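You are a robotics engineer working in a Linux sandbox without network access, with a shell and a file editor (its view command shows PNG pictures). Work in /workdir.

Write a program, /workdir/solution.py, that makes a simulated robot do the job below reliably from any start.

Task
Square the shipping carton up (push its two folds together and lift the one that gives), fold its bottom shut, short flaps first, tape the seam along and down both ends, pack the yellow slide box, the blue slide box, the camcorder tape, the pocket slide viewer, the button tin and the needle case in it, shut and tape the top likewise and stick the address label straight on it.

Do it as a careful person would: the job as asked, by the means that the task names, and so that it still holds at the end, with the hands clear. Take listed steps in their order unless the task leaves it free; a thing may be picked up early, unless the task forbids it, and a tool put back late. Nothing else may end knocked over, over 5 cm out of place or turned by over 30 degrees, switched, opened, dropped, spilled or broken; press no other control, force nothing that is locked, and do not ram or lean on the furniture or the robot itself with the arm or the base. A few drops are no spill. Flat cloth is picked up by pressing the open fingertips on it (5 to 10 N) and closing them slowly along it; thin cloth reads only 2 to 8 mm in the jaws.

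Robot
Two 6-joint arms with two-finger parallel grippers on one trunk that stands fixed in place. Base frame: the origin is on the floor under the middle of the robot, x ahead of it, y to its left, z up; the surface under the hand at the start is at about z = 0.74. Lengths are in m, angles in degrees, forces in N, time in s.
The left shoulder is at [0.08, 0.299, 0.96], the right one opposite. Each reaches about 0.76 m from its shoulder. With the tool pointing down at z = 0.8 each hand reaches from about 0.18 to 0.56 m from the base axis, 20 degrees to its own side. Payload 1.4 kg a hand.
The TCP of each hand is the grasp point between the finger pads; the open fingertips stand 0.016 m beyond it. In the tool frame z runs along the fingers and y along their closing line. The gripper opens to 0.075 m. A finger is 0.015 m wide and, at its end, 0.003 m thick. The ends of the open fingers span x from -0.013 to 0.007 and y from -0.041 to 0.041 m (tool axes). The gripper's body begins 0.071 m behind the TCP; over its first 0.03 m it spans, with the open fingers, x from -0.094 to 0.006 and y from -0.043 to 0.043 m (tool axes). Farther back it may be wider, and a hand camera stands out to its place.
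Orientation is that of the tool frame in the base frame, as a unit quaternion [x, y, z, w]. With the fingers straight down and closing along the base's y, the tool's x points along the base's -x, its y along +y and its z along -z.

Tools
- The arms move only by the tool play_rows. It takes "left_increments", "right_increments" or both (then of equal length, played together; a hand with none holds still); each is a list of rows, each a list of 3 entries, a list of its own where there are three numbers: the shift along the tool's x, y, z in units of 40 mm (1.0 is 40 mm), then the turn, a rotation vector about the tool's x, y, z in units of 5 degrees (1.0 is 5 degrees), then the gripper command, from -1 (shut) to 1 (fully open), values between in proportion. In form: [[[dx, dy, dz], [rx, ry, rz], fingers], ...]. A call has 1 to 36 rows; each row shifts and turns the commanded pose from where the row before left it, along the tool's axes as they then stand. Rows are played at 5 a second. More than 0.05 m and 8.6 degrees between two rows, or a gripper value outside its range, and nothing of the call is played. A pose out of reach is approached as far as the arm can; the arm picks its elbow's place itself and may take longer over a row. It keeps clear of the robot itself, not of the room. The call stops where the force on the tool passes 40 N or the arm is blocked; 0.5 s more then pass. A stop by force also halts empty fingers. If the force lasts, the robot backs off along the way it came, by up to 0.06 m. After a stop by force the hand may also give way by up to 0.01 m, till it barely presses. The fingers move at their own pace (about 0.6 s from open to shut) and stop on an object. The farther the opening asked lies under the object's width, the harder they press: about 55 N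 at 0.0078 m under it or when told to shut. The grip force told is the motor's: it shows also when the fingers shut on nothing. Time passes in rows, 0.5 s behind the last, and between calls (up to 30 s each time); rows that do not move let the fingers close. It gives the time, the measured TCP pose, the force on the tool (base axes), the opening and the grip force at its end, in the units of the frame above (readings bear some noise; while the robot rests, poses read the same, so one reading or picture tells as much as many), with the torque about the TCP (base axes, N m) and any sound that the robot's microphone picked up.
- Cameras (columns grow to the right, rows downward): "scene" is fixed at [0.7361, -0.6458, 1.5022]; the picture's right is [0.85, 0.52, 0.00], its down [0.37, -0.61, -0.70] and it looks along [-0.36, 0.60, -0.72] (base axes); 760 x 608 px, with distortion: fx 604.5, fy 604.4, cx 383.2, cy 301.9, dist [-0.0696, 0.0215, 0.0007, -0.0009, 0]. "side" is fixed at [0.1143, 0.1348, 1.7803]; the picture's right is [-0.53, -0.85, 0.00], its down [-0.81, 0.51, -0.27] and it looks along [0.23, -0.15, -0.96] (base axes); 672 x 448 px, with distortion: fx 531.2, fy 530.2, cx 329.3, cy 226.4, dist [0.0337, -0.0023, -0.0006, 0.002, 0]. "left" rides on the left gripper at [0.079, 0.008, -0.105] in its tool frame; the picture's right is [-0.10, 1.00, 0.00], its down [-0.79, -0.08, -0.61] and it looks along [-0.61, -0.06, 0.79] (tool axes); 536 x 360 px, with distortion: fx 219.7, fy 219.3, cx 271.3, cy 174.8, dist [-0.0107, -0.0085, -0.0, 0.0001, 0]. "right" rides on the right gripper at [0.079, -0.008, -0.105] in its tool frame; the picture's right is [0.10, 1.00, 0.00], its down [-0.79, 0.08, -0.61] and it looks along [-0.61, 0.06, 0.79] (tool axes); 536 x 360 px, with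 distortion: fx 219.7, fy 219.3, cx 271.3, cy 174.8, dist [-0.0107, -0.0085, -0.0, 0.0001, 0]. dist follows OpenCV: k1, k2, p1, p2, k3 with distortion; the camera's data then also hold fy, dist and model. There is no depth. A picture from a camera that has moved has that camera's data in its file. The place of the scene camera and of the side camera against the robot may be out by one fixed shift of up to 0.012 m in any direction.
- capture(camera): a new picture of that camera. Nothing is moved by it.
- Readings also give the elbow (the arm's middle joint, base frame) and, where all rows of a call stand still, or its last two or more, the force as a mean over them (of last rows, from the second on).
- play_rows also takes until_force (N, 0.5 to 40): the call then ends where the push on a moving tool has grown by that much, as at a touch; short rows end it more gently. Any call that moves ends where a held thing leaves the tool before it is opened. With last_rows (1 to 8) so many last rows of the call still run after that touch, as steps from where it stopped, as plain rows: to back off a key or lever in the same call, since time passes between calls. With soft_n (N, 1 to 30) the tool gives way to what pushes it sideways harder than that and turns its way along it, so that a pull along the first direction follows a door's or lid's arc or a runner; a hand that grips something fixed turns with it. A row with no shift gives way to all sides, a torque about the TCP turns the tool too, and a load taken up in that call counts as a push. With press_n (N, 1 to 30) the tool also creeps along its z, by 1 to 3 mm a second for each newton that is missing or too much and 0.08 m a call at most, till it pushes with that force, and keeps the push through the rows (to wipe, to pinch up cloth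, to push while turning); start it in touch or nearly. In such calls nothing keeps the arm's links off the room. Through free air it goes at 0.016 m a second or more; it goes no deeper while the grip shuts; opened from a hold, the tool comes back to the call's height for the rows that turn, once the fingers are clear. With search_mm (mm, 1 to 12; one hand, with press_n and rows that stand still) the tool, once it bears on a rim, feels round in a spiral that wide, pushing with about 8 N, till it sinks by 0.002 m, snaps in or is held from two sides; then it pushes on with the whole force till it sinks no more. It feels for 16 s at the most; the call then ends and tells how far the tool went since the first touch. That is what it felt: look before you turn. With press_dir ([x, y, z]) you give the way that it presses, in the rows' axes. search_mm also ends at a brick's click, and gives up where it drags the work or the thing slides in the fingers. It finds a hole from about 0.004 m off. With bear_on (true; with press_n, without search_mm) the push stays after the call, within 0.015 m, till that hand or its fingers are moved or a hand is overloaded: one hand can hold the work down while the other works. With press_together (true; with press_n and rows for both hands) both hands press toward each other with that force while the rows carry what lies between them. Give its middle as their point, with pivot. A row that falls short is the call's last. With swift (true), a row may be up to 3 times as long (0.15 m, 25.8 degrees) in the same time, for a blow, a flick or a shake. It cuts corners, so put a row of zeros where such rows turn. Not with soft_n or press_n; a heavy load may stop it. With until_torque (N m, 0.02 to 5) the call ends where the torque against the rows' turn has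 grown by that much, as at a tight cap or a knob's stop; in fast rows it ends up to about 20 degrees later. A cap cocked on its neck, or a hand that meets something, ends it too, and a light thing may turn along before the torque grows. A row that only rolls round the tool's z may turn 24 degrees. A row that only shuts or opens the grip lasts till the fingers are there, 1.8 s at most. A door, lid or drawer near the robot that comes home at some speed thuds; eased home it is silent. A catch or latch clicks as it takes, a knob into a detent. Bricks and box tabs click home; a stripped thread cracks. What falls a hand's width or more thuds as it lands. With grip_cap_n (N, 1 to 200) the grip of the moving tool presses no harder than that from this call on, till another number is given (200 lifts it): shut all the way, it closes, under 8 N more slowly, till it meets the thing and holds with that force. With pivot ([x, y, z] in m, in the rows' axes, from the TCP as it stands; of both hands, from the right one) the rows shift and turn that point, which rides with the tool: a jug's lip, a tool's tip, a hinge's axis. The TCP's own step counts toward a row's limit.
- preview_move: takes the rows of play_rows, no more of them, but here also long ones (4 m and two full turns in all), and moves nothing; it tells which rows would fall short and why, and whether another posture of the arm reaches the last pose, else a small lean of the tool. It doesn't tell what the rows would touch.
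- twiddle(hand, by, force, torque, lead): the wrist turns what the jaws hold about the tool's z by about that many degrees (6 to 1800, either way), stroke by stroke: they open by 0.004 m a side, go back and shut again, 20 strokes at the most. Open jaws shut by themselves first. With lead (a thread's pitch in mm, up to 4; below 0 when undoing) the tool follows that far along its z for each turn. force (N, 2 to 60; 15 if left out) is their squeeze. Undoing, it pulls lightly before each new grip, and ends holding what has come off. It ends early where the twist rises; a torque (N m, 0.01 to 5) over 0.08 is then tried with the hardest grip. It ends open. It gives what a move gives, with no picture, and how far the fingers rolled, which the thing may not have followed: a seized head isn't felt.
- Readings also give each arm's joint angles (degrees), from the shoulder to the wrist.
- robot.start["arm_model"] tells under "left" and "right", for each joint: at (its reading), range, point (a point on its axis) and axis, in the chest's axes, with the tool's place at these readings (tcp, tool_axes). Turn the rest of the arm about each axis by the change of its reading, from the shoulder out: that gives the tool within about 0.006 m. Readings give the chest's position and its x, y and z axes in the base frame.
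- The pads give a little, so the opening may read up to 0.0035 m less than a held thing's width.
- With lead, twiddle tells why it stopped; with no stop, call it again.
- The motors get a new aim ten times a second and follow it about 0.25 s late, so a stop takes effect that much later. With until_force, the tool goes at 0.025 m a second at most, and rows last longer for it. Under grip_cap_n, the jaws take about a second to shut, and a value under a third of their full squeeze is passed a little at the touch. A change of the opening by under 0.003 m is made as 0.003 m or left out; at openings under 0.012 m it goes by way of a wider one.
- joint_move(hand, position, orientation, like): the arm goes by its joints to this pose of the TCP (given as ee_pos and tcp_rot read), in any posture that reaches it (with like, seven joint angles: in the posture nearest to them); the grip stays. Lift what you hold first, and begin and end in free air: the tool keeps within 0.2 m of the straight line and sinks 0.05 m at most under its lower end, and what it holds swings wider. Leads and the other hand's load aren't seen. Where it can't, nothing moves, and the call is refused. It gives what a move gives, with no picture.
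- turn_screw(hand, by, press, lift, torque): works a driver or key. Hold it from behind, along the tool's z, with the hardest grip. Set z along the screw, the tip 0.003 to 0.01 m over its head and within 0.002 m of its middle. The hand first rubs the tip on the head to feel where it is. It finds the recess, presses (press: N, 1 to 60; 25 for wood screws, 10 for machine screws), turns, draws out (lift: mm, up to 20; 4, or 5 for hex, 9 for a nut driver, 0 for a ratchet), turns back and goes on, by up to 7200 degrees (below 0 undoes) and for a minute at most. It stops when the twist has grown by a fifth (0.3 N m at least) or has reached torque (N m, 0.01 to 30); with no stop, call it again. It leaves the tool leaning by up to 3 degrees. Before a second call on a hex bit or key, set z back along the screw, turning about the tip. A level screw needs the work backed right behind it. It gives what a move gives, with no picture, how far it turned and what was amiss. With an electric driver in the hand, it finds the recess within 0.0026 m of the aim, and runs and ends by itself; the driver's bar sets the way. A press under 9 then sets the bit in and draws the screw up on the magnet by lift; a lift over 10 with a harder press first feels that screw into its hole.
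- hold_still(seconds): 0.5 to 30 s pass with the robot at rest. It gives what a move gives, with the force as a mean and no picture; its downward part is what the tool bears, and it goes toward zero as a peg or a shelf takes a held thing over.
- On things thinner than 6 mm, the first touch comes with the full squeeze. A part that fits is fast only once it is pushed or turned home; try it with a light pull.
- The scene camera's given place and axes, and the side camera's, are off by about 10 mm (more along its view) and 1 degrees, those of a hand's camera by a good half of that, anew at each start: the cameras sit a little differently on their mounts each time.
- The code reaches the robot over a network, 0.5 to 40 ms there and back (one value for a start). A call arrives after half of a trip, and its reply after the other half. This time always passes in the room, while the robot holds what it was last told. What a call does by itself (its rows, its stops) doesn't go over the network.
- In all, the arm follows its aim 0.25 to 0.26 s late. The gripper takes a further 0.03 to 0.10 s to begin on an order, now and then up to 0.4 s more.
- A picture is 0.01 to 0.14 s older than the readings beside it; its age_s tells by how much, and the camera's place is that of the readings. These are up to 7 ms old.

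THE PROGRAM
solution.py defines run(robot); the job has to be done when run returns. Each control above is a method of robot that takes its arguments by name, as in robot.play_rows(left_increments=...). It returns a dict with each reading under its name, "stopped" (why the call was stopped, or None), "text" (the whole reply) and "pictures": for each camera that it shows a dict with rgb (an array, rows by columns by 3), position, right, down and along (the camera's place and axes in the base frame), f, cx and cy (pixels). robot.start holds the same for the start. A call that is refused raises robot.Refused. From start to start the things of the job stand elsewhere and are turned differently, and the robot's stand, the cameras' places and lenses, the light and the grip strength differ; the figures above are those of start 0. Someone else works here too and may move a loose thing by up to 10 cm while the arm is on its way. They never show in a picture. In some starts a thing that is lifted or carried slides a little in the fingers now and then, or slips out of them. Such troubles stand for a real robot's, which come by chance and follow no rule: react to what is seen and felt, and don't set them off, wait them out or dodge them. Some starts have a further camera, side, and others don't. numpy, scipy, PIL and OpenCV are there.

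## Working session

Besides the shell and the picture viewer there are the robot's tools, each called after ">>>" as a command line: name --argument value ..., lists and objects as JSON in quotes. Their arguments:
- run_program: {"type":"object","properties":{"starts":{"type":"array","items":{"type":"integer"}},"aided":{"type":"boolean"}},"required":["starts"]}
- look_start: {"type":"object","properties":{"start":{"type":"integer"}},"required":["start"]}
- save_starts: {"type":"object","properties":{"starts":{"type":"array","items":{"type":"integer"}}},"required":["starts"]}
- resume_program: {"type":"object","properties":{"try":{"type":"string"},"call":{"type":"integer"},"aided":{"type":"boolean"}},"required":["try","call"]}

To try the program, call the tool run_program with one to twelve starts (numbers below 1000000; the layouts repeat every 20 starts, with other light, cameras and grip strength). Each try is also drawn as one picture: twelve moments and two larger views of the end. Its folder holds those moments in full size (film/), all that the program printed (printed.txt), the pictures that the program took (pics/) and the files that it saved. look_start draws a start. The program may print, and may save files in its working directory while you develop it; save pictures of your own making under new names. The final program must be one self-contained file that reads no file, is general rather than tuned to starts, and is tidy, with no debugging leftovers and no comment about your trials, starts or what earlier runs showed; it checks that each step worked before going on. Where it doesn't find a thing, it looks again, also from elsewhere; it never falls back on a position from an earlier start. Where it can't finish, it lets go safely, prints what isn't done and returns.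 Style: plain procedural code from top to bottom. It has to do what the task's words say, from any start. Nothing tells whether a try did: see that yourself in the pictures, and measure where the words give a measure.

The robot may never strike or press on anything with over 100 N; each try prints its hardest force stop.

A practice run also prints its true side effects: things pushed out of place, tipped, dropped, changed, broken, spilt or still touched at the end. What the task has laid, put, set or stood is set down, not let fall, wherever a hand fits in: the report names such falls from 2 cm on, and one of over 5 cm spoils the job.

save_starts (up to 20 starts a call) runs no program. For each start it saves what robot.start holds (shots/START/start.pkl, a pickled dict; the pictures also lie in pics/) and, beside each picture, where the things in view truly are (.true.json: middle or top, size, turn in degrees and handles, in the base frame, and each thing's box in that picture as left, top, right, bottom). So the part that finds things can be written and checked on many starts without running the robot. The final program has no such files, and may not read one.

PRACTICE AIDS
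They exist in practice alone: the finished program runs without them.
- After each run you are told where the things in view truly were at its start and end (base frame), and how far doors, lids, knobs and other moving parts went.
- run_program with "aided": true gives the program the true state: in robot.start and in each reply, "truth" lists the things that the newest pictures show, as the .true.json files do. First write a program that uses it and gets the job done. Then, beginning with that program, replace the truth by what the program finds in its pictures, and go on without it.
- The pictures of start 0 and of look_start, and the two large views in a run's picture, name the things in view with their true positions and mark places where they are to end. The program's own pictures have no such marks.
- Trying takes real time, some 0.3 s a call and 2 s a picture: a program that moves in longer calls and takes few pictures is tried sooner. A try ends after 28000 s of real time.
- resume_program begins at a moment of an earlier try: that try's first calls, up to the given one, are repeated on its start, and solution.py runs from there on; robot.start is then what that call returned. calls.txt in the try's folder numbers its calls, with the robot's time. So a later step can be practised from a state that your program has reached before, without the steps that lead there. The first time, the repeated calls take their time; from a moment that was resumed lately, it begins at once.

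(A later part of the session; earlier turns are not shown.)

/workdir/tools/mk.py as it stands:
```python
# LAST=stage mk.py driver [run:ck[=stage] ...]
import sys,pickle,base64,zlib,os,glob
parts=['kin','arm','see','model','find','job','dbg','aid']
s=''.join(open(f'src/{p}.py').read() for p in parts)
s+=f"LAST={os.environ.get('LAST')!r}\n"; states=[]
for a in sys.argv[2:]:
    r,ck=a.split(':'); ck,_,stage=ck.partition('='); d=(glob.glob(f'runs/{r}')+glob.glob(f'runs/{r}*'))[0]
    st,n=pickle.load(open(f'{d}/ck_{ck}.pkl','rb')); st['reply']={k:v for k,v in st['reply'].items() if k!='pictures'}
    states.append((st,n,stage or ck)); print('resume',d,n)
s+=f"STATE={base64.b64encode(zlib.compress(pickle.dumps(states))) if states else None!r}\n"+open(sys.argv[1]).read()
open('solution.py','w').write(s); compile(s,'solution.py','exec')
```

```bash
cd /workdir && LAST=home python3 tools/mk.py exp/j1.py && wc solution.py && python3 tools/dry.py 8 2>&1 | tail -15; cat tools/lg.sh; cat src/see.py
```

```text
 1801 10749 86226 solution.py
   tube 126/99 [ 38 179 114  -6 999]
   tube 126/108 [ 18 161  97 -11 999]
   shorts 276/50 [  4  75 129 163  23]
   started 291 [  4  76 126 203  21]
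   taped 461/440/412 [ 40  14  31 153 999]
   taped 461/441/412 [ 32  10  27 121 999]
   taped 461/443/412 [ 35   5  38 122 999]
   taped 461/445 [ 35  13  26 115 999]
   taped 463 [  4 254  58  42  80]
   packed 584/567 [ 4 71 48 51  8]
   folded2 338 [  1 139  62 131 999]
   taped2 461/440/412 [ 24  14  35 262 999]
   taped2 461/441/412 [ 18  10  31 256 999]
   taped2 461/443/412 [ 21   3  40 269 999]
   taped2 461/445 [ 20  12  31 259 999]
# lg.sh run from to [grep -v pattern]
awk "/CHECK $2 /,/CHECK $3 /" runs/$1/log.txt | grep -v -E "^sweep|^ +~|^    [a-zA-Z_]+[\(\[ ].*[\(=]|Traceback|^$|left the tool|${4:-ZZZ}" | sed 's/  */ /g; s/\[ /[/g; s/\. / /g; s/\.\]/]/g; s/File "solution.py", //; s/ [a-z]*f=-\?1\b//g; s/ [br]w=[0-9]*//g; s/0\.\([0-9]\)/.\1/g' | cut -c1-200 | awk '/^ (l |roll|TXT)/{printf " |%s",$0; next}{printf "\n%s",$0}' | sed 's/TXT [0-9]* heard://g; s/ roll \[[^]]*\]/ /g'; echo


# ---------------------------------------------------------------- cameras

def given_place(picture):
    u, _, v = np.linalg.svd(np.array([picture['right'], picture['down'], picture['along']], float).T)
    return frame(picture['position'], u @ v)


def camera_place(picture, offset, mount):
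    name = picture['name']
    return forward(name, picture['joints'][name] + offset[name]) @ mount[name] if name in HANDS else mount[name]


def look(camera):
    """A new picture, with the arms' state and the camera's true place."""
    picture = dict(S['robot'].capture(camera=camera)['pictures'][camera], name=camera,
                   joints={h: link_angles(h) for h in HANDS}, gaps={h: width(h) for h in HANDS})
    carrier = reading(S['reply'], camera) if camera in HANDS else np.eye(4)
    S['mount'].setdefault(camera, inverse(carrier) @ given_place(picture))
    return dict(picture, T=camera_place(picture, S['offset'], S['mount']))


def lens(picture):
    K = np.array([[picture['f'], 0, picture['cx']], [0, picture.get('fy', picture['f']), picture['cy']], [0, 0, 1]])
    return K, np.array(picture.get('dist', np.zeros(5)), float)


def project(picture, points):
    K, (k1, k2, p1, p2, k3) = lens(picture)
    c = apply(inverse(picture['T']), points)
    depth = np.maximum(c[..., 2], 1e-3)
    x, y = c[..., 0] / depth, c[..., 1] / depth
    r = np.minimum(x * x + y * y, 10)
    s = 1 + k1 * r + k2 * r * r + k3 * r ** 3
    u = (x * s + 2 * p1 * x * y + p2 * (r + 2 * x * x)) * K[0, 0] + K[0, 2]
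    v = (y * s + p1 * (r + 2 * y * y) + 2 * p2 * x * y) * K[1, 1] + K[1, 2]
    unseen = (c[..., 2] < 0.01) | (r > 1.5 * (K[0, 2] ** 2 + K[1, 2] ** 2) / K[0, 0] ** 2)
    return np.where(unseen[..., None], -99.0, np.stack([u, v], -1))


def bearings(picture, pixels):
    n = cv2.undistortPoints(np.asarray(pixels, float).reshape(-1, 1, 2), *lens(picture)).reshape(-1, 2)
    rays = np.c_[n, np.ones(len(n))]
    return rays / np.linalg.norm(rays, axis=1, keepdims=True)


def on_plane(picture, pixels, height):
    rays, eye = bearings(picture, pixels) @ picture['T'][:3, :3].T, picture['T'][:3, 3]
    return eye + rays * ((height - eye[2]) / np.minimum(rays[:, 2:], -1e-3))


def grid(x0, x1, y0, y1, z, step):
    x, y = np.meshgrid(np.arange(x1, x0, -step), np.arange(y1, y0, -step), indexing='ij')
    return np.stack([x, y, np.full(x.shape, z)], -1)


def sample(picture, points, image=None):
    return cv2.remap(picture['rgb'] if image is None else image, project(picture, points).astype(np.float32),
                     None, cv2.INTER_LINEAR)


def features(picture, mask):
    """SIFT points of the picture itself and of the table as seen from above."""
    sift = cv2.SIFT_create(nfeatures=600, contrastThreshold=0.015, edgeThreshold=8, enable_precise_upscale=True)
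    grey = cv2.cvtColor(picture['rgb'], cv2.COLOR_RGB2GRAY)
    plan = grid(0.1, 0.7, -0.75, 0.65, 0.755, 0.0016)
    seen = cv2.erode(sample(picture, plan, mask), np.ones((13, 13), np.uint8))
    pixels, marks = [np.zeros((0, 2))], [np.zeros((0, 128), np.float32)]
    for flat, image, allowed in ((False, grey, mask), (True, sample(picture, plan, grey), seen)):
        points, found = sift.detectAndCompute(image, allowed)
        small = [p.size < 14 for p in points]
        if any(small):
            uv = np.array([p.pt for p in points])[small]
            if flat:
                uv = project(picture, plan[0, 0] - 0.0016 * np.c_[uv[:, 1], uv[:, 0], np.zeros(len(uv))])
            pixels.append(uv)
            marks.append(found[small])
    pixels, marks = np.vstack(pixels), np.vstack(marks)
    return pixels, bearings(picture, pixels), np.sqrt(marks / marks.sum(1, keepdims=True))


def matches(first, second, A, B):
    """Bearings of the points that two pictures, taken at about A and B, have in common."""
    alike = first[2] @ second[2].T
    j = alike.argmax(1)
    best = alike.max(1)
    i = np.nonzero((best > 0.92) & (alike.max(0)[j] == best))[0]
    j = j[i]
    same = abs(second[0][j][:, None] - second[0]).sum(2) < 4
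    clear = 1 - best[i] < 0.7 * (1 - np.where(same, 0, alike[i]).max(1, initial=0))
    a, b = first[1][i[clear]], second[1][j[clear]]
    ra, rb, base = a @ A[:3, :3].T, b @ B[:3, :3].T, unit(B[:3, 3] - A[:3, 3])
    normal = np.cross(base, ra)
    likely = (abs((normal * rb).sum(1)) < 0.22 * np.linalg.norm(normal, axis=1)) & (ra @ base > rb @ base - 0.2)
    a, b = a[likely], b[likely]
    if len(a) >= 14:
        good = cv2.findEssentialMat(a[:, :2] / a[:, 2:], b[:, :2] / b[:, 2:], np.eye(3), cv2.RANSAC, 0.99, 0.0045)[1]
        if good is not None and np.count_nonzero(good) >= 12:
            return a[good.ravel() > 0], b[good.ravel() > 0]
    return a[:0], b[:0]


def epipolar(places, I, J, a, b, focal):
    """Pixels by which matched bearings miss each other."""
    ra, rb = np.einsum('nij,nj->ni', places[I, :3, :3], a), np.einsum('nij,nj->ni', places[J, :3, :3], b)
    base = places[J, :3, 3] - places[I, :3, 3]
    ca, cb = np.cross(base, ra), np.cross(base, rb)
    return (ra * cb).sum(1) / np.sqrt((cb * cb).sum(1) / focal[I] ** 2 + (ca * ca).sum(1) / focal[J] ** 2)


def finger_marks(pictures):
    """Mask of what the open hand leaves free in its own pictures, and the pixels of its two tips."""
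    light = np.percentile([p['rgb'][..., 0] for p in pictures], 65, axis=0).astype(np.float32)
    dark, bright = np.percentile(light[120:200, 170:370], [4, 70])
    _, labels = cv2.connectedComponents((light < (dark + bright) / 2).astype(np.uint8))
    hand = labels == np.bincount(labels[260:][labels[260:] > 0]).argmax()
    tips = []
    for left in (150, 268):
        v, u = np.nonzero(hand[:, left:left + 118])
        top, column = v.min() - 5, int(u[v < v.min() + 2].mean()) + left - 7
        patch = cv2.resize(light[top:top + 14, column:column + 15], None, fx=4, fy=4, interpolation=cv2.INTER_CUBIC)
        v, u = np.nonzero(patch < np.percentile(patch, [4, 70]).mean())
        tips.append([(u[v < v.min() + 8].mean() + 0.5) / 4 - 0.5 + column, v.min() / 4 - 0.5 + top])
    hand[285:, 100:440] = True
    return cv2.erode((~hand).astype(np.uint8) * 255, np.ones((11, 11), np.uint8)), np.array(tips)


def calibrate(pictures):
    """Fit the encoders' offsets and the cameras' true places to pictures of the resting table."""
    fixed = [p['name'] for p in pictures if p['name'] not in HANDS]
    own = {h: [p for p in pictures if p['name'] == h] for h in HANDS}
    marks = {h: finger_marks(own[h]) for h in HANDS}
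    found = [features(p, np.full(p['rgb'].shape[:2], 255, np.uint8) if p['name'] in fixed else marks[p['name']][0])
             for p in pictures]
    pairs = [(i, j, *matches(found[i], found[j], pictures[i]['T'], pictures[j]['T']))
             for i in range(len(pictures)) for j in range(i)]
    I, J = (np.concatenate([np.full(len(p[2]), p[k]) for p in pairs]) for k in (0, 1))
    a, b = (np.vstack([p[k] for p in pairs]) for k in (2, 3))
    focal = np.array([p['f'] for p in pictures])
    spread = np.ravel([[2, 1, 1, 3, 3, 4]] * 2 + [[0.005, 0.005, 0.01, 0.5, 0.5, 0.5]] * 2
                      + [[0.015, 0.015, 0.02, 1, 1, 1]] * len(fixed))

    def unpack(x):
        rows = (x * spread).reshape(-1, 6)
        return dict(zip(HANDS, rows)), {name: S['mount'][name] @ frame(by[:3], turn(by[3:], 1))
                                        for name, by in zip([*HANDS, *fixed], rows[2:])}

    def misses(x):
        offset, mount = unpack(x)
        places = np.array([camera_place(p, offset, mount) for p in pictures])
        tips = [project(dict(own[h][0], T=mount[h]), [[0.0047, -0.0395, 0.016], [0.0047, 0.0395, 0.016]])
                - marks[h][1] for h in HANDS]
        return np.r_[epipolar(places, I, J, a, b, focal), np.ravel(tips)]

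    x = np.zeros(len(spread))
    for scale in (40, 20, 10, 5, 3, 2, 1.5, 1.5, 1.5):
        miss = misses(x)
        weight = np.r_[np.full(len(I), 0.35), np.full(8, 2.0)] / np.sqrt(1 + (miss / scale) ** 2) ** 1.5
        slopes = np.array([(misses(x + 1e-3 * e) - miss) / 1e-3 for e in np.eye(len(x))]) * weight
        x -= np.linalg.solve(slopes @ slopes.T + np.eye(len(x)), slopes @ (miss * weight) + x)
    miss = misses(x)
    S['offset'], S['mount'] = unpack(x)
    for h in HANDS:
        S['goal'][h] = pose(h)
    return np.count_nonzero(abs(miss) < 1), np.median(abs(miss)), miss[-8:]


def shift_frame(M):
    """Move the arms and the scene camera together, as the bench tells."""
    BASE[:] = M @ BASE
    S['mount']['scene'] = M @ S['mount']['scene']
    for key in ('command', 'goal'):
        S[key] = {h: M @ S[key][h] for h in HANDS}


# Tool place (y toward the hand's own side), heading, lean and roll of the calibration views.
SURVEY = ((0.30, 0.22, 0.99, -10, 5, 50), (0.33, 0.33, 0.93, 0, -12, 0), (0.45, 0.25, 0.98, -60, 25, 0),
          (0.44, 0.05, 0.94, -80, 10, -40), (0.40, -0.05, 1.08, -45, 35, -50), (0.33, -0.08, 0.93, -50, 10, 10),
          (0.33, 0.02, 0.96, 30, 25, 0), (0.28, 0.10, 0.95, -40, -8, -30), (0.28, 0.30, 0.98, -50, 35, -40),
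          (0.36, 0.27, 0.95, 60, 8, -10), (0.27, 0.33, 1.0, 0, 0, -20))


def survey():
    pictures = []
    move(PARK)
    for hand in HANDS:
        s = SIDE[hand]
        for x, y, z, yaw, lean, roll in SURVEY:
            go(hand, frame([x, s * y, z], aim(s * yaw, lean, s * roll)), wait=2)
            pictures.append(look(hand))
        go(hand, PARK[hand], wait=2)
        pictures.append(look(hand))
    return pictures + [look(name) for name in S['robot'].start['pictures'] if name not in HANDS]
```

>>> run_program --starts '[4,5,8,10,12,13,17,0]' --aided true

```text
start 4: the program ran to its end; ended at 1799 s after 2270 calls; force stops 0; side effects: keep carton back bottom is still touched; keep carton front bottom is still touched; picture: runs/069_start4/film.png
truly, at the start (base frame, m): shipping carton middle [0.31, 0.155, 0.751], turned -90.0 degrees; yellow slide box middle [0.486, 0.177, 0.764], turned -36.0 degrees; shipping carton inside top [0.268, 0.155, 0.827], turned -90.0 degrees; blue slide box middle [0.474, 0.506, 0.764], turned -25.0 degrees; camcorder tape middle [0.343, 0.413, 0.758], turned 58.0 degrees; pocket slide viewer middle [0.23, 0.34, 0.766], turned -90.0 degrees; button tin middle [0.254, 0.453, 0.762], turned 85.0 degrees; needle case middle [0.29, 0.526, 0.754], turned 1.0 degrees; address label middle [0.415, -0.345, 0.824], turned -90.0 degrees; shipping carton back bottom flap middle [0.224, 0.005, 0.76], turned to 0.0 degrees (shut 90.0, open 0.0); shipping carton back wall middle [0.31, 0.005, 0.76], turned to 178.0 degrees (shut 90.0, open 0.0); shipping carton right wall middle [0.31, -0.03, 0.753], turned to 2.0 degrees (shut 90.0, open 0.0); packing board middle [0.34, 0.05, 0.744], turned -90.0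 degrees; shipping carton front bottom flap middle [0.224, 0.155, 0.751], turned to 0.0 degrees (shut 90.0, open 0.0); shipping carton back top flap middle [0.396, 0.005, 0.76], turned to 0.0 degrees (shut 90.0, open 0.0); shipping carton left bottom flap middle [0.228, 0.19, 0.757], turned to 0.0 degrees (shut 90.0, open 0.0)
truly, at the end (base frame, m): shipping carton middle [0.362, -0.187, 0.873], turned -43.0 degrees; yellow slide box middle [0.464, 0.383, 0.764], turned -36.0 degrees; shipping carton inside top [0.414, -0.13, 0.915], turned -43.0 degrees; blue slide box middle [0.474, 0.506, 0.764], turned -25.0 degrees; camcorder tape middle [0.343, 0.413, 0.758], turned 58.0 degrees; pocket slide viewer middle [0.23, 0.34, 0.766], turned -90.0 degrees; button tin middle [0.254, 0.453, 0.762], turned 85.0 degrees; needle case middle [0.29, 0.531, 0.75], turned 0.0 degrees; address label middle [0.517, -0.329, 0.825], turned -90.0 degrees; shipping carton left bottom flap middle [0.361, -0.082, 0.917], turned to 89.7 degrees (shut 90.0, open 0.0); shipping carton left wall middle [0.334, -0.055, 0.873], turned to 88.7 degrees (shut 90.0, open 0.0); shipping carton front bottom flap middle [0.388, -0.159, 0.924], turned to 86.2 degrees (shut 90.0, open 0.0); shipping carton back bottom flap middle [0.443, -0.104, 0.921], turned to 90.0 degrees (shut 90.0, open 0.0); shipping carton back wall middle [0.469, -0.076, 0.873], turned to 91.3 degrees (shut 90.0, open 0.0); shipping carton right bottom flap middle [0.47, -0.181, 0.917], turned to 89.7 degrees (shut 90.0, open 0.0); shipping carton left top flap middle [0.334, -0.056, 0.791], turned to 0.9 degrees (shut 90.0, open 0.0)
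truly, parts that move: shipping carton back bottom flap turns from 90 (shut) to 0 (open) degrees: 0 at the start, -4.5 to 90.3 on the way, 90 at the end; shipping carton back wall turns from 90 (shut) to 0 (open) degrees: 178 at the start, 45 to 178 on the way, 91.3 at the end; shipping carton right wall turns from 90 (shut) to 0 (open) degrees: 2 at the start, 2 to 135 on the way, 88.7 at the end; shipping carton front bottom flap turns from 90 (shut) to 0 (open) degrees: 0 at the start, -5.1 to 90.3 on the way, 86.2 at the end; shipping carton back top flap turns from 90 (shut) to 0 (open) degrees: 0 at the start, -1.3 to 0.2 on the way, -1 at the end; shipping carton left bottom flap turns from 90 (shut) to 0 (open) degrees: 0 at the start, 0 to 112.6 on the way, 89.7 at the end; shipping carton left wall turns from 90 (shut) to 0 (open) degrees: 2 at the start, 2 to 135 on the way, 88.7 at the end; shipping carton left top flap turns from 90 (shut) to 0 (open) degrees: 0 at the start, 0 to 2.7 on the way, 0.9 at the end
FAILED taped the long flaps do not go down

start 5: the program ran to its end; ended at 101 s after 72 calls; force stops 0; side effects: none; picture: runs/069_start5/film.png
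truly, at the start (base frame, m): shipping carton middle [0.319, 0.183, 0.751], turned -91.0 degrees; yellow slide box middle [0.465, 0.392, 0.764], turned 36.0 degrees; shipping carton inside top [0.276, 0.183, 0.827], turned -91.0 degrees; blue slide box middle [0.486, 0.513, 0.764], turned 94.0 degrees; camcorder tape middle [0.328, 0.343, 0.758], turned -135.0 degrees; pocket slide viewer middle [0.241, 0.368, 0.766], turned -91.0 degrees; button tin middle [0.241, 0.456, 0.762], turned -91.0 degrees; needle case middle [0.329, 0.512, 0.759], turned -12.0 degrees; address label middle [0.418, -0.319, 0.824], turned -91.0 degrees; shipping carton back bottom flap middle [0.231, 0.034, 0.76], turned to 0.0 degrees (shut 90.0, open 0.0); shipping carton back wall middle [0.317, 0.033, 0.76], turned to 178.0 degrees (shut 90.0, open 0.0); packing board middle [0.347, 0.077, 0.744], turned -91.0 degrees; shipping carton back top flap middle [0.403, 0.032, 0.76], turned to 0.0 degrees (shut 90.0, open 0.0); shipping carton front bottom flap middle [0.232, 0.183, 0.751], turned to 0.0 degrees (shut 90.0, open 0.0); shipping carton left bottom flap middle [0.237, 0.219, 0.757], turned to 0.0 degrees (shut 90.0, open 0.0); shipping carton left wall middle [0.319, 0.218, 0.757], turned to 2.0 degrees (shut 90.0, open 0.0)
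truly, at the end (base frame, m): shipping carton middle [0.319, 0.183, 0.751], turned -91.0 degrees; yellow slide box middle [0.465, 0.392, 0.764], turned 36.0 degrees; shipping carton inside top [0.276, 0.183, 0.827], turned -91.0 degrees; blue slide box middle [0.486, 0.513, 0.764], turned 94.0 degrees; camcorder tape middle [0.328, 0.343, 0.758], turned -135.0 degrees; pocket slide viewer middle [0.241, 0.368, 0.766], turned -91.0 degrees; button tin middle [0.241, 0.456, 0.762], turned -91.0 degrees; needle case middle [0.329, 0.512, 0.759], turned -12.0 degrees; address label middle [0.418, -0.319, 0.824], turned -91.0 degrees; shipping carton left bottom flap middle [0.237, 0.219, 0.757], turned to 0.0 degrees (shut 90.0, open 0.0); shipping carton left wall middle [0.319, 0.218, 0.757], turned to 2.0 degrees (shut 90.0, open 0.0); label feeder middle [0.444, -0.319, 0.786], turned -91.0 degrees; red tape gun middle [0.353, -0.176, 0.778], turned 4.0 degrees; shipping carton front bottom flap middle [0.232, 0.183, 0.751], turned to 0.0 degrees (shut 90.0, open 0.0); shipping carton left top flap middle [0.401, 0.217, 0.757], turned to 0.0 degrees (shut 90.0, open 0.0); shipping carton front top flap middle [0.405, 0.182, 0.751], turned to 0.0 degrees (shut 90.0, open 0.0)
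truly, parts that move: shipping carton back bottom flap turns from 90 (shut) to 0 (open) degrees: 0 at the start, 0 to 0 on the way, 0 at the end; shipping carton back wall turns from 90 (shut) to 0 (open) degrees: 178 at the start, 178 to 178 on the way, 178 at the end; shipping carton back top flap turns from 90 (shut) to 0 (open) degrees: 0 at the start, 0 to 0 on the way, 0 at the end; shipping carton front bottom flap turns from 90 (shut) to 0 (open) degrees: 0 at the start, 0 to 0 on the way, 0 at the end; shipping carton left bottom flap turns from 90 (shut) to 0 (open) degrees: 0 at the start, 0 to 0 on the way, 0 at the end; shipping carton left wall turns from 90 (shut) to 0 (open) degrees: 2 at the start, 2 to 2 on the way, 2 at the end; shipping carton left top flap turns from 90 (shut) to 0 (open) degrees: 0 at the start, 0 to 0 on the way, 0 at the end; shipping carton front top flap turns from 90 (shut) to 0 (open) degrees: 0 at the start, 0 to 0 on the way, 0 at the end
FAILED cal the needle case is nowhere to be seen

start 8: the program ran to its end; ended at 562 s after 484 calls; force stops 1, the hardest at 57 N; side effects: none; picture: runs/069_start8/film.png
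truly, at the start (base frame, m): shipping carton middle [0.314, -0.102, 0.751], turned -91.0 degrees; yellow slide box middle [0.517, 0.117, 0.764], turned -166.0 degrees; shipping carton inside top [0.272, -0.101, 0.827], turned -91.0 degrees; blue slide box middle [0.434, 0.268, 0.761], turned -17.0 degrees; camcorder tape middle [0.327, 0.241, 0.758], turned 96.0 degrees; pocket slide viewer middle [0.238, 0.084, 0.766], turned -91.0 degrees; button tin middle [0.254, 0.169, 0.762], turned 1.0 degrees; needle case middle [0.334, 0.078, 0.759], turned 13.0 degrees; address label middle [0.409, -0.604, 0.824], turned -91.0 degrees; shipping carton back wall middle [0.311, -0.252, 0.76], turned to 178.0 degrees (shut 90.0, open 0.0); shipping carton back top flap middle [0.398, -0.254, 0.76], turned to 0.0 degrees (shut 90.0, open 0.0); packing board middle [0.342, -0.208, 0.744], turned -91.0 degrees; shipping carton right wall middle [0.311, -0.287, 0.753], turned to 2.0 degrees (shut 90.0, open 0.0); shipping carton right top flap middle [0.393, -0.289, 0.753], turned to -0.0 degrees (shut 90.0, open 0.0); shipping carton back bottom flap middle [0.225, -0.25, 0.76], turned to 0.0 degrees (shut 90.0, open 0.0); shipping carton front top flap middle [0.4, -0.104, 0.751], turned to 0.0 degrees (shut 90.0, open 0.0)
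truly, at the end (base frame, m): shipping carton middle [0.214, 0.091, 0.873], turned -66.0 degrees; yellow slide box middle [0.516, 0.117, 0.764], turned -166.0 degrees; shipping carton inside top [0.284, 0.123, 0.915], turned -66.0 degrees; blue slide box middle [0.434, 0.27, 0.761], turned -15.0 degrees; camcorder tape middle [0.327, 0.311, 0.749], turned 72.0 degrees; pocket slide viewer middle [0.171, 0.225, 0.766], turned -66.0 degrees; button tin middle [0.215, 0.277, 0.758], turned 25.0 degrees; needle case middle [0.263, 0.252, 0.759], turned 24.0 degrees; address label middle [0.409, -0.604, 0.824], turned -91.0 degrees; shipping carton right bottom flap middle [0.315, 0.055, 0.917], turned to 90.0 degrees (shut 90.0, open 0.0); shipping carton right wall middle [0.33, 0.021, 0.873], turned to 89.9 degrees (shut 90.0, open 0.0); shipping carton back bottom flap middle [0.319, 0.139, 0.921], turned to 90.3 degrees (shut 90.0, open 0.0); shipping carton front bottom flap middle [0.249, 0.107, 0.921], turned to 90.2 degrees (shut 90.0, open 0.0); shipping carton back wall middle [0.354, 0.154, 0.873], turned to 90.1 degrees (shut 90.0, open 0.0); shipping carton left bottom flap middle [0.254, 0.19, 0.917], turned to 90.0 degrees (shut 90.0, open 0.0); shipping carton right top flap middle [0.33, 0.021, 0.791], turned to 0.9 degrees (shut 90.0, open 0.0)
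truly, parts that move: shipping carton back wall turns from 90 (shut) to 0 (open) degrees: 178 at the start, 45 to 178 on the way, 90.1 at the end; shipping carton back top flap turns from 90 (shut) to 0 (open) degrees: 0 at the start, -1.4 to 0.5 on the way, -1.4 at the end; shipping carton right wall turns from 90 (shut) to 0 (open) degrees: 2 at the start, 2 to 135 on the way, 89.9 at the end; shipping carton right top flap turns from 90 (shut) to 0 (open) degrees: -0 at the start, -0.1 to 7.2 on the way, 0.9 at the end; shipping carton back bottom flap turns from 90 (shut) to 0 (open) degrees: 0 at the start, -9.7 to 90.3 on the way, 90.3 at the end; shipping carton front top flap turns from 90 (shut) to 0 (open) degrees: 0 at the start, -0.5 to 1.4 on the way, 1.2 at the end; shipping carton right bottom flap turns from 90 (shut) to 0 (open) degrees: -0 at the start, -0 to 104.5 on the way, 90 at the end; shipping carton left top flap turns from 90 (shut) to 0 (open) degrees: 0 at the start, 0 to 2.8 on the way, 1.2 at the end
FAILED taped the left arm cannot reach a pose on its way (joints [-40.  57. -76.  87.  -2.   4.])

start 10: the program ran to its end; ended at 1028 s after 915 calls; force stops 0; side effects: none; picture: runs/069_start10/film.png
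truly, at the start (base frame, m): shipping carton middle [0.308, 0.083, 0.751], turned -89.0 degrees; yellow slide box middle [0.495, -0.021, 0.764], turned -62.0 degrees; shipping carton inside top [0.266, 0.083, 0.827], turned -89.0 degrees; blue slide box middle [0.485, 0.115, 0.764], turned -86.0 degrees; camcorder tape middle [0.235, 0.454, 0.755], turned 84.0 degrees; pocket slide viewer middle [0.224, 0.267, 0.766], turned -89.0 degrees; button tin middle [0.223, 0.355, 0.762], turned -89.0 degrees; needle case middle [0.33, 0.381, 0.759], turned 10.0 degrees; address label middle [0.422, -0.415, 0.824], turned -89.0 degrees; shipping carton back bottom flap middle [0.224, -0.068, 0.76], turned to 0.0 degrees (shut 90.0, open 0.0); shipping carton back wall middle [0.31, -0.066, 0.76], turned to 178.0 degrees (shut 90.0, open 0.0); shipping carton front bottom flap middle [0.221, 0.082, 0.751], turned to 0.0 degrees (shut 90.0, open 0.0); packing board middle [0.34, -0.021, 0.744], turned -89.0 degrees; shipping carton right wall middle [0.311, -0.102, 0.753], turned to 2.0 degrees (shut 90.0, open 0.0); shipping carton left bottom flap middle [0.225, 0.117, 0.757], turned to 0.0 degrees (shut 90.0, open 0.0); shipping carton left wall middle [0.307, 0.119, 0.757], turned to 2.0 degrees (shut 90.0, open 0.0)
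truly, at the end (base frame, m): shipping carton middle [0.453, 0.022, 0.799], turned -51.0 degrees; yellow slide box middle [0.42, -0.004, 0.769], turned -49.0 degrees; shipping carton inside top [0.393, -0.026, 0.757], turned -51.0 degrees; blue slide box middle [0.378, -0.065, 0.77], turned 124.0 degrees; camcorder tape middle [0.42, -0.027, 0.792], turned -50.0 degrees; pocket slide viewer middle [0.479, -0.063, 0.773], turned 130.0 degrees; address label middle [0.396, -0.034, 0.849], turned 39.0 degrees; red tape gun middle [0.356, -0.275, 0.778], turned 6.0 degrees; shipping carton back top flap middle [0.365, -0.053, 0.847], turned to 90.2 degrees (shut 90.0, open 0.0); shipping carton left top flap middle [0.349, 0.031, 0.843], turned to 89.9 degrees (shut 90.0, open 0.0); label feeder middle [0.448, -0.414, 0.786], turned -89.0 degrees; shipping carton back wall middle [0.335, -0.076, 0.799], turned to 91.3 degrees (shut 90.0, open 0.0); shipping carton left wall middle [0.324, 0.06, 0.799], turned to 88.7 degrees (shut 90.0, open 0.0); shipping carton right top flap middle [0.44, -0.085, 0.843], turned to 89.9 degrees (shut 90.0, open 0.0); shipping carton right wall middle [0.464, -0.115, 0.799], turned to 88.7 degrees (shut 90.0, open 0.0); shipping carton front top flap middle [0.424, -0.002, 0.847], turned to 90.2 degrees (shut 90.0, open 0.0)
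truly, parts that move: shipping carton back bottom flap turns from 90 (shut) to 0 (open) degrees: 0 at the start, -5 to 90.3 on the way, 90 at the end; shipping carton back wall turns from 90 (shut) to 0 (open) degrees: 178 at the start, 45 to 178 on the way, 91.3 at the end; shipping carton front bottom flap turns from 90 (shut) to 0 (open) degrees: 0 at the start, -5.3 to 90.3 on the way, 90 at the end; shipping carton right wall turns from 90 (shut) to 0 (open) degrees: 2 at the start, 2 to 135 on the way, 88.7 at the end; shipping carton left bottom flap turns from 90 (shut) to 0 (open) degrees: 0 at the start, 0 to 107.5 on the way, 89.7 at the end; shipping carton left wall turns from 90 (shut) to 0 (open) degrees: 2 at the start, 2 to 135 on the way, 88.7 at the end; shipping carton left top flap turns from 90 (shut) to 0 (open) degrees: 0 at the start, 0 to 111.1 on the way, 89.9 at the end; shipping carton front top flap turns from 90 (shut) to 0 (open) degrees: 0 at the start, -9.4 to 90.3 on the way, 90.2 at the end

start 12: the program ran to its end; ended at 90 s after 66 calls; force stops 0; side effects: none; picture: runs/069_start12/film.png
truly, at the start (base frame, m): shipping carton middle [0.309, 0.173, 0.751], turned -91.0 degrees; yellow slide box middle [0.477, 0.408, 0.764], turned -57.0 degrees; shipping carton inside top [0.267, 0.174, 0.827], turned -91.0 degrees; blue slide box middle [0.51, 0.519, 0.764], turned -72.0 degrees; camcorder tape middle [0.368, 0.332, 0.758], turned -74.0 degrees; pocket slide viewer middle [0.231, 0.359, 0.766], turned -91.0 degrees; button tin middle [0.252, 0.509, 0.762], turned -47.0 degrees; needle case middle [0.337, 0.512, 0.759], turned 117.0 degrees; address label middle [0.408, -0.328, 0.824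], turned -91.0 degrees; shipping carton back wall middle [0.307, 0.024, 0.76], turned to 178.0 degrees (shut 90.0, open 0.0); shipping carton back bottom flap middle [0.221, 0.025, 0.76], turned to 0.0 degrees (shut 90.0, open 0.0); packing board middle [0.337, 0.068, 0.744], turned -91.0 degrees; shipping carton left bottom flap middle [0.227, 0.21, 0.757], turned to 0.0 degrees (shut 90.0, open 0.0); shipping carton back top flap middle [0.393, 0.023, 0.76], turned to 0.0 degrees (shut 90.0, open 0.0); shipping carton left wall middle [0.309, 0.209, 0.757], turned to 2.0 degrees (shut 90.0, open 0.0); shipping carton front bottom flap middle [0.222, 0.174, 0.751], turned to 0.0 degrees (shut 90.0, open 0.0)
truly, at the end (base frame, m): shipping carton middle [0.309, 0.173, 0.751], turned -91.0 degrees; yellow slide box middle [0.477, 0.408, 0.764], turned -57.0 degrees; shipping carton inside top [0.267, 0.174, 0.827], turned -91.0 degrees; blue slide box middle [0.51, 0.519, 0.764], turned -72.0 degrees; camcorder tape middle [0.368, 0.332, 0.758], turned -74.0 degrees; pocket slide viewer middle [0.231, 0.359, 0.766], turned -91.0 degrees; button tin middle [0.252, 0.509, 0.762], turned -47.0 degrees; needle case middle [0.337, 0.512, 0.759], turned 117.0 degrees; address label middle [0.408, -0.328, 0.824], turned -91.0 degrees; shipping carton left bottom flap middle [0.227, 0.21, 0.757], turned to 0.0 degrees (shut 90.0, open 0.0); shipping carton left wall middle [0.309, 0.209, 0.757], turned to 2.0 degrees (shut 90.0, open 0.0); red tape gun middle [0.343, -0.185, 0.778], turned 4.0 degrees; label feeder middle [0.434, -0.328, 0.786], turned -91.0 degrees; shipping carton front bottom flap middle [0.222, 0.174, 0.751], turned to 0.0 degrees (shut 90.0, open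 0.0); shipping carton left top flap middle [0.392, 0.208, 0.757], turned to 0.0 degrees (shut 90.0, open 0.0); shipping carton front top flap middle [0.395, 0.172, 0.751], turned to 0.0 degrees (shut 90.0, open 0.0)
truly, parts that move: shipping carton back wall turns from 90 (shut) to 0 (open) degrees: 178 at the start, 178 to 178 on the way, 178 at the end; shipping carton back bottom flap turns from 90 (shut) to 0 (open) degrees: 0 at the start, 0 to 0 on the way, 0 at the end; shipping carton left bottom flap turns from 90 (shut) to 0 (open) degrees: 0 at the start, 0 to 0 on the way, 0 at the end; shipping carton back top flap turns from 90 (shut) to 0 (open) degrees: 0 at the start, 0 to 0 on the way, 0 at the end; shipping carton left wall turns from 90 (shut) to 0 (open) degrees: 2 at the start, 2 to 2 on the way, 2 at the end; shipping carton front bottom flap turns from 90 (shut) to 0 (open) degrees: 0 at the start, 0 to 0 on the way, 0 at the end; shipping carton left top flap turns from 90 (shut) to 0 (open) degrees: 0 at the start, 0 to 0 on the way, 0 at the end; shipping carton front top flap turns from 90 (shut) to 0 (open) degrees: 0 at the start, 0 to 0 on the way, 0 at the end
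FAILED cal the left arm cannot reach a pose on its way (joints [-57.  58. -76. 103.   8. -57.])

start 13: the program did not end by itself; ended at 15202 s after 20709 calls; force stops 2, the hardest at 61 N; side effects: keep gun is still touched; picture: runs/069_start13/film.png
truly, at the start (base frame, m): shipping carton middle [0.306, 0.021, 0.751], turned -89.0 degrees; yellow slide box middle [0.526, 0.175, 0.762], turned -172.0 degrees; shipping carton inside top [0.264, 0.021, 0.827], turned -89.0 degrees; blue slide box middle [0.524, 0.275, 0.762], turned -27.0 degrees; camcorder tape middle [0.263, 0.179, 0.758], turned -16.0 degrees; pocket slide viewer middle [0.246, 0.38, 0.766], turned 45.0 degrees; button tin middle [0.307, 0.279, 0.762], turned -76.0 degrees; needle case middle [0.344, 0.36, 0.759], turned 149.0 degrees; address label middle [0.416, -0.478, 0.824], turned -89.0 degrees; shipping carton front bottom flap middle [0.219, 0.02, 0.751], turned to 0.0 degrees (shut 90.0, open 0.0); shipping carton left wall middle [0.305, 0.056, 0.757], turned to 2.0 degrees (shut 90.0, open 0.0); shipping carton left bottom flap middle [0.223, 0.056, 0.757], turned to 0.0 degrees (shut 90.0, open 0.0); shipping carton back wall middle [0.307, -0.129, 0.76], turned to 178.0 degrees (shut 90.0, open 0.0); shipping carton back bottom flap middle [0.221, -0.13, 0.76], turned to 0.0 degrees (shut 90.0, open 0.0); packing board middle [0.337, -0.083, 0.744], turned -89.0 degrees; shipping carton left top flap middle [0.388, 0.057, 0.757], turned to 0.0 degrees (shut 90.0, open 0.0)
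truly, at the end (base frame, m): shipping carton middle [0.236, 0.04, 0.873], turned -63.0 degrees; yellow slide box middle [0.405, 0.214, 0.764], turned -172.0 degrees; shipping carton inside top [0.304, 0.075, 0.915], turned -63.0 degrees; blue slide box middle [0.561, 0.275, 0.755], turned -11.0 degrees; camcorder tape middle [0.45, 0.353, 0.758], turned -18.0 degrees; pocket slide viewer middle [0.25, 0.422, 0.757], turned 46.0 degrees; button tin middle [0.308, 0.28, 0.762], turned -76.0 degrees; needle case middle [0.345, 0.36, 0.759], turned 149.0 degrees; address label middle [0.417, -0.477, 0.824], turned -89.0 degrees; red tape gun middle [0.188, 0.181, 1.046], turned -16.0 degrees; shipping carton left bottom flap middle [0.27, 0.137, 0.917], turned to 89.7 degrees (shut 90.0, open 0.0); shipping carton left wall middle [0.254, 0.172, 0.873], turned to 87.4 degrees (shut 90.0, open 0.0); shipping carton front bottom flap middle [0.27, 0.057, 0.922], turned to 89.3 degrees (shut 90.0, open 0.0); shipping carton back bottom flap middle [0.343, 0.088, 0.934], turned to 71.0 degrees (shut 90.0, open 0.0); shipping carton left top flap middle [0.254, 0.172, 0.791], turned to 0.0 degrees (shut 90.0, open 0.0); shipping carton right bottom flap middle [0.341, 0.008, 0.917], turned to 89.6 degrees (shut 90.0, open 0.0)
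truly, parts that move: shipping carton front bottom flap turns from 90 (shut) to 0 (open) degrees: 0 at the start, -4.3 to 90.3 on the way, 89.3 at the end; shipping carton left wall turns from 90 (shut) to 0 (open) degrees: 2 at the start, 2 to 135 on the way, 87.4 at the end; shipping carton left bottom flap turns from 90 (shut) to 0 (open) degrees: 0 at the start, 0 to 109.5 on the way, 89.7 at the end; shipping carton back wall turns from 90 (shut) to 0 (open) degrees: 178 at the start, 45 to 178 on the way, 92.1 at the end; shipping carton back bottom flap turns from 90 (shut) to 0 (open) degrees: 0 at the start, -2.6 to 90.3 on the way, 71 at the end; shipping carton left top flap turns from 90 (shut) to 0 (open) degrees: 0 at the start, 0 to 2.1 on the way, 0 at the end; shipping carton right wall turns from 90 (shut) to 0 (open) degrees: 2 at the start, 2 to 135 on the way, 88.2 at the end; shipping carton right bottom flap turns from 90 (shut) to 0 (open) degrees: -0 at the start, -0 to 106 on the way, 89.6 at the end

start 17: the program did not end by itself; ended at 14615 s after 20201 calls; force stops 1, the hardest at 48 N; side effects: keep carton front top is still touched; keep gun is still touched; keep carton back bottom is still touched; keep carton front bottom is still touched; picture: runs/069_start17/film.png
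truly, at the start (base frame, m): shipping carton middle [0.306, 0.115, 0.751], turned -89.0 degrees; yellow slide box middle [0.535, 0.292, 0.761], turned -143.0 degrees; shipping carton inside top [0.264, 0.115, 0.827], turned -89.0 degrees; blue slide box middle [0.487, 0.435, 0.764], turned -13.0 degrees; camcorder tape middle [0.346, 0.318, 0.758], turned 168.0 degrees; pocket slide viewer middle [0.243, 0.293, 0.766], turned -3.0 degrees; button tin middle [0.272, 0.405, 0.762], turned 160.0 degrees; needle case middle [0.308, 0.487, 0.754], turned 1.0 degrees; address label middle [0.417, -0.383, 0.824], turned -89.0 degrees; shipping carton front bottom flap middle [0.219, 0.114, 0.751], turned to 0.0 degrees (shut 90.0, open 0.0); shipping carton back bottom flap middle [0.221, -0.036, 0.76], turned to 0.0 degrees (shut 90.0, open 0.0); shipping carton left bottom flap middle [0.223, 0.149, 0.757], turned to 0.0 degrees (shut 90.0, open 0.0); shipping carton back wall middle [0.308, -0.035, 0.76], turned to 178.0 degrees (shut 90.0, open 0.0); shipping carton left wall middle [0.305, 0.15, 0.757], turned to 2.0 degrees (shut 90.0, open 0.0); packing board middle [0.337, 0.011, 0.744], turned -89.0 degrees; shipping carton right bottom flap middle [0.226, -0.071, 0.753], turned to -0.0 degrees (shut 90.0, open 0.0)
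truly, at the end (base frame, m): shipping carton middle [0.246, 0.085, 0.855], turned 142.0 degrees; yellow slide box middle [0.565, 0.295, 0.755], turned -146.0 degrees; blue slide box middle [0.487, 0.433, 0.764], turned -13.0 degrees; camcorder tape middle [0.347, 0.316, 0.758], turned 168.0 degrees; pocket slide viewer middle [0.244, 0.291, 0.766], turned -3.0 degrees; button tin middle [0.273, 0.403, 0.762], turned 160.0 degrees; needle case middle [0.308, 0.491, 0.75], turned 0.0 degrees; address label middle [0.419, -0.385, 0.824], turned -89.0 degrees; shipping carton front bottom flap middle [0.311, 0.105, 0.87], turned to 73.1 degrees (shut 90.0, open 0.0); red tape gun middle [0.18, 0.101, 1.039], turned -97.0 degrees; shipping carton right bottom flap middle [0.307, 0.085, 0.95], turned to 89.2 degrees (shut 90.0, open 0.0); shipping carton back bottom flap middle [0.367, 0.052, 0.893], turned to 73.5 degrees (shut 90.0, open 0.0); shipping carton left bottom flap middle [0.351, 0.05, 0.813], turned to 89.3 degrees (shut 90.0, open 0.0); shipping carton right wall middle [0.267, 0.06, 0.984], turned to 92.4 degrees (shut 90.0, open 0.0); shipping carton front top flap middle [0.188, 0.022, 0.853], turned to 1.1 degrees (shut 90.0, open 0.0); shipping carton left wall middle [0.331, 0.01, 0.776], turned to 92.4 degrees (shut 90.0, open 0.0)
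truly, parts that move: shipping carton front bottom flap turns from 90 (shut) to 0 (open) degrees: 0 at the start, -4.4 to 90.3 on the way, 73.1 at the end; shipping carton back bottom flap turns from 90 (shut) to 0 (open) degrees: 0 at the start, -8.7 to 90.3 on the way, 73.5 at the end; shipping carton left bottom flap turns from 90 (shut) to 0 (open) degrees: 0 at the start, 0 to 99.3 on the way, 89.3 at the end; shipping carton back wall turns from 90 (shut) to 0 (open) degrees: 178 at the start, 45 to 178 on the way, 87.6 at the end; shipping carton left wall turns from 90 (shut) to 0 (open) degrees: 2 at the start, 2 to 135 on the way, 92.4 at the end; shipping carton right bottom flap turns from 90 (shut) to 0 (open) degrees: -0 at the start, -0 to 100.6 on the way, 89.2 at the end; shipping carton left top flap turns from 90 (shut) to 0 (open) degrees: 0 at the start, 0 to 1.4 on the way, 1.4 at the end; shipping carton front top flap turns from 90 (shut) to 0 (open) degrees: 0 at the start, -1.5 to 1.4 on the way, 1.1 at the end

start 0: the program ran to its end; ended at 534 s after 478 calls; force stops 0; side effects: none; picture: runs/069_start0/film.png
truly, at the start (base frame, m): shipping carton middle [0.31, 0.005, 0.751], turned -90.0 degrees; yellow slide box middle [0.485, 0.156, 0.764], turned 136.0 degrees; shipping carton inside top [0.268, 0.005, 0.827], turned -90.0 degrees; blue slide box middle [0.543, 0.26, 0.761], turned -159.0 degrees; camcorder tape middle [0.376, 0.163, 0.758], turned -99.0 degrees; pocket slide viewer middle [0.294, 0.358, 0.766], turned 151.0 degrees; button tin middle [0.283, 0.17, 0.762], turned 133.0 degrees; needle case middle [0.335, 0.275, 0.759], turned 0.0 degrees; address label middle [0.415, -0.495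, 0.824], turned -90.0 degrees; shipping carton back bottom flap middle [0.224, -0.145, 0.76], turned to 0.0 degrees (shut 90.0, open 0.0); shipping carton back wall middle [0.31, -0.145, 0.76], turned to 178.0 degrees (shut 90.0, open 0.0); shipping carton right bottom flap middle [0.227, -0.18, 0.753], turned to -0.0 degrees (shut 90.0, open 0.0); shipping carton right wall middle [0.31, -0.18, 0.753], turned to 2.0 degrees (shut 90.0, open 0.0); packing board middle [0.34, -0.1, 0.744], turned -90.0 degrees; shipping carton front bottom flap middle [0.224, 0.005, 0.751], turned to 0.0 degrees (shut 90.0, open 0.0); shipping carton left bottom flap middle [0.228, 0.04, 0.757], turned to 0.0 degrees (shut 90.0, open 0.0)
truly, at the end (base frame, m): shipping carton middle [0.439, 0.067, 0.87], turned -3.0 degrees; yellow slide box middle [0.432, 0.336, 0.764], turned 136.0 degrees; shipping carton inside top [0.442, 0.133, 0.927], turned -3.0 degrees; blue slide box middle [0.544, 0.26, 0.761], turned -160.0 degrees; camcorder tape middle [0.451, 0.23, 0.758], turned -114.0 degrees; pocket slide viewer middle [0.294, 0.358, 0.766], turned 151.0 degrees; button tin middle [0.282, 0.203, 0.762], turned 133.0 degrees; needle case middle [0.334, 0.279, 0.759], turned -2.0 degrees; address label middle [0.415, -0.495, 0.824], turned -90.0 degrees; shipping carton front bottom flap middle [0.438, 0.06, 0.955], turned to 17.0 degrees (shut 90.0, open 0.0); shipping carton left bottom flap middle [0.37, 0.135, 0.933], turned to 84.5 degrees (shut 90.0, open 0.0); shipping carton left wall middle [0.332, 0.148, 0.886], turned to 88.7 degrees (shut 90.0, open 0.0); shipping carton back bottom flap middle [0.448, 0.177, 0.973], turned to 39.9 degrees (shut 90.0, open 0.0); shipping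 carton right bottom flap middle [0.517, 0.129, 0.931], turned to 87.4 degrees (shut 90.0, open 0.0); shipping carton left top flap middle [0.334, 0.165, 0.806], turned to 1.3 degrees (shut 90.0, open 0.0); shipping carton front top flap middle [0.44, 0.086, 0.786], turned to 1.2 degrees (shut 90.0, open 0.0)
truly, parts that move: shipping carton back bottom flap turns from 90 (shut) to 0 (open) degrees: 0 at the start, -4.1 to 90.9 on the way, 39.9 at the end; shipping carton back wall turns from 90 (shut) to 0 (open) degrees: 178 at the start, 45 to 178 on the way, 91.3 at the end; shipping carton right bottom flap turns from 90 (shut) to 0 (open) degrees: -0 at the start, -0 to 112.7 on the way, 87.4 at the end; shipping carton right wall turns from 90 (shut) to 0 (open) degrees: 2 at the start, 2 to 135 on the way, 88.7 at the end; shipping carton front bottom flap turns from 90 (shut) to 0 (open) degrees: 0 at the start, -4.7 to 90.3 on the way, 17 at the end; shipping carton left bottom flap turns from 90 (shut) to 0 (open) degrees: 0 at the start, 0 to 109.4 on the way, 84.5 at the end; shipping carton right top flap turns from 90 (shut) to 0 (open) degrees: -0 at the start, -0.1 to 6.2 on the way, 1.3 at the end; shipping carton back top flap turns from 90 (shut) to 0 (open) degrees: 0 at the start, -1 to 0.5 on the way, -1 at the end
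FAILED taped the carton cannot be made out
```

```bash
cd /workdir; for s in 4 5 8 10 12 13 17 0; do echo "== $s"; wc -l runs/069_start$s/log.txt; grep -E "CHECK|level" runs/069_start$s/log.txt | tr '\n' ';' | cut -c1-700; echo; grep -E "STOP|TAPE" runs/069_start$s/log.txt | grep -v "left the tool" | head -8 | cut -c1-220; done
```

```text
== 4
2028 runs/069_start4/log.txt
level -0.006373297619947149 [-0.855  0.269] [ 0.079  0.016  0.115 -2.179  0.795  0.273 -0.11  -0.076];CHECK cal 63 t 87.0;CHECK clear 87 t 115.2;CHECK open0 137 t 160.0;CHECK tube 160 t 188.2;CHECK stood 174 t 208.4;CHECK aside 196 t 229.4;CHECK shorts 251 t 287.0;CHECK started 274 t 312.5;CHECK folded 308 t 353.0;CHECK gun0 2176 t 1701.0;CHECK taped0 2229 t 1750.4;

46 TAPE [0 0 0 0 7 1 0 0 7 2 6 3 3 0 0]
== 5
25 runs/069_start5/log.txt

== 8
268 runs/069_start8/log.txt
level -0.00017011961092484765 [-0.739 -0.127] [ 0.262 -0.274 -0.366 -0.072  1.415 -0.541  0.663 -0.528];CHECK cal 63 t 85.8;CHECK clear 63 t 85.8;CHECK open0 110 t 136.1;CHECK tube 131 t 163.1;CHECK stood 147 t 184.1;CHECK aside 169 t 203.9;CHECK shorts 229 t 263.9;CHECK started 248 t 288.3;CHECK folded 281 t 327.8;CHECK gun0 308 t 358.8;CHECK taped0 361 t 407.4;CHECK gun0 407 t 474.4;CHECK taped0 460 t 524.0;

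43 TAPE [41 45 51 51 53 51 52 50 49 49 46 48  4  0  6]
  STOP 413 stopped in row 2 (left hand): the force on the tool passed its limit at 57 N (the readings are from after the stop); the commanded pose is now the measured one
54 TAPE [ 0  0  0 26 32 25 27  3  3  0  0  0  0  0  0]
== 10
399 runs/069_start10/log.txt
level -0.005564313737493427 [-1.133  0.102] [ 0.217 -0.081 -2.102 -0.132  0.809  0.699 -0.176 -0.128];CHECK cal 63 t 86.4;CHECK clear 109 t 136.2;CHECK open0 156 t 180.2;CHECK tube 176 t 206.0;CHECK stood 191 t 226.7;CHECK aside 219 t 251.3;CHECK shorts 282 t 314.9;CHECK started 299 t 337.4;CHECK folded 332 t 377.9;CHECK gun0 357 t 406.9;CHECK taped0 408 t 455.4;CHECK taped 427 t 489.2;CHECK lying 450 t 510.3;CHECK upright 467 t 530.3;CHECK pocket1 496 t 561.3;CHECK button1 523 t 593.5;CHECK yellow1 554 t 624.5;CHECK blue1 580 t 655.2;CHECK camcorder1 603 t 683.3;CHECK needle1 631 t 712.1;CHECK packed 631 t 712.1;CHECK shorts2 683 t 763.6;CHECK started2 701 t 786.3;CHECK folded2 733 t 826.5;

47 TAPE [66 61 63 61 58 57 56 51 47 44 40 45 39 47 46]
111 TAPE [54 57 58 55 53 52 51 48 44 40 36 37 38 30 27]
== 12
26 runs/069_start12/log.txt

== 13
20412 runs/069_start13/log.txt
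level -0.0012478145062476942 [-0.837 -0.175] [-2.88   1.427 -0.749 -0.227  0.236  0.413  0.585 -0.172];CHECK cal 63 t 85.8;CHECK clear 113 t 136.1;CHECK open0 161 t 179.2;CHECK tube 181 t 205.3;CHECK stood 195 t 225.4;CHECK aside 217 t 245.1;CHECK shorts 276 t 302.8;CHECK started 294 t 326.8;CHECK folded 329 t 367.6;CHECK gun0 360 t 401.1;CHECK taped0 413 t 449.9;CHECK gun0 463 t 519.5;CHECK taped0 516 t 569.5;CHECK gun0 563 t 637.4;CHECK taped0 2449 t 2004.7;

48 TAPE [66 61 58 52 47 43 39 38 38 42 46 49  7  0  9]
  STOP 467 stopped in row 1 (left hand): the force on the tool passed its limit at 54 N (the readings are from after the stop); the commanded pose is now the measured one
59 TAPE [ 0  0 10 11 17 56 60 64 65 66 66 60 61 42 45]
  STOP 568 stopped in row 1 (left hand): the force on the tool passed its limit at 61 N (the readings are from after the stop); the commanded pose is now the measured one
== 17
19933 runs/069_start17/log.txt
level -0.002251210498011128 [-0.525 -0.196] [-0.772  2.291 -0.162 -1.603  0.499  0.167  0.351 -0.246];CHECK cal 63 t 85.4;CHECK clear 63 t 85.4;CHECK open0 114 t 137.4;CHECK tube 134 t 163.0;CHECK stood 152 t 185.9;CHECK aside 174 t 206.1;CHECK shorts 230 t 263.2;CHECK started 245 t 285.2;CHECK folded 281 t 327.6;CHECK gun0 308 t 358.2;CHECK taped0 359 t 405.9;CHECK gun0 401 t 469.7;CHECK taped0 454 t 519.4;CHECK gun0 513 t 596.8;

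43 TAPE [62 61 64 61 61 59 59 56 54 49 46 44  1  0  0]
  STOP 404 stopped in row 1 (left hand): the force on the tool passed its limit at 48 N (the readings are from after the stop); the commanded pose is now the measured one
54 TAPE [ 0  0 19 42 57 62 61 68 69 64 63 60 67  6  1]
== 0
199 runs/069_start0/log.txt
level -0.0012375297577853165 [-0.945 -0.14 ] [ 1.54  -0.681  0.094  0.031  0.309 -0.742  0.937 -1.259];CHECK cal 63 t 86.5;CHECK clear 139 t 163.6;CHECK open0 192 t 211.8;CHECK tube 212 t 237.8;CHECK stood 230 t 260.9;CHECK aside 255 t 283.0;CHECK shorts 312 t 340.9;CHECK started 330 t 364.3;CHECK folded 365 t 406.7;CHECK gun0 392 t 437.2;CHECK taped0 442 t 485.0;

49 TAPE [ 0  0  0  0  0  4 16 16 16  0  0  0  0  0  0]
```

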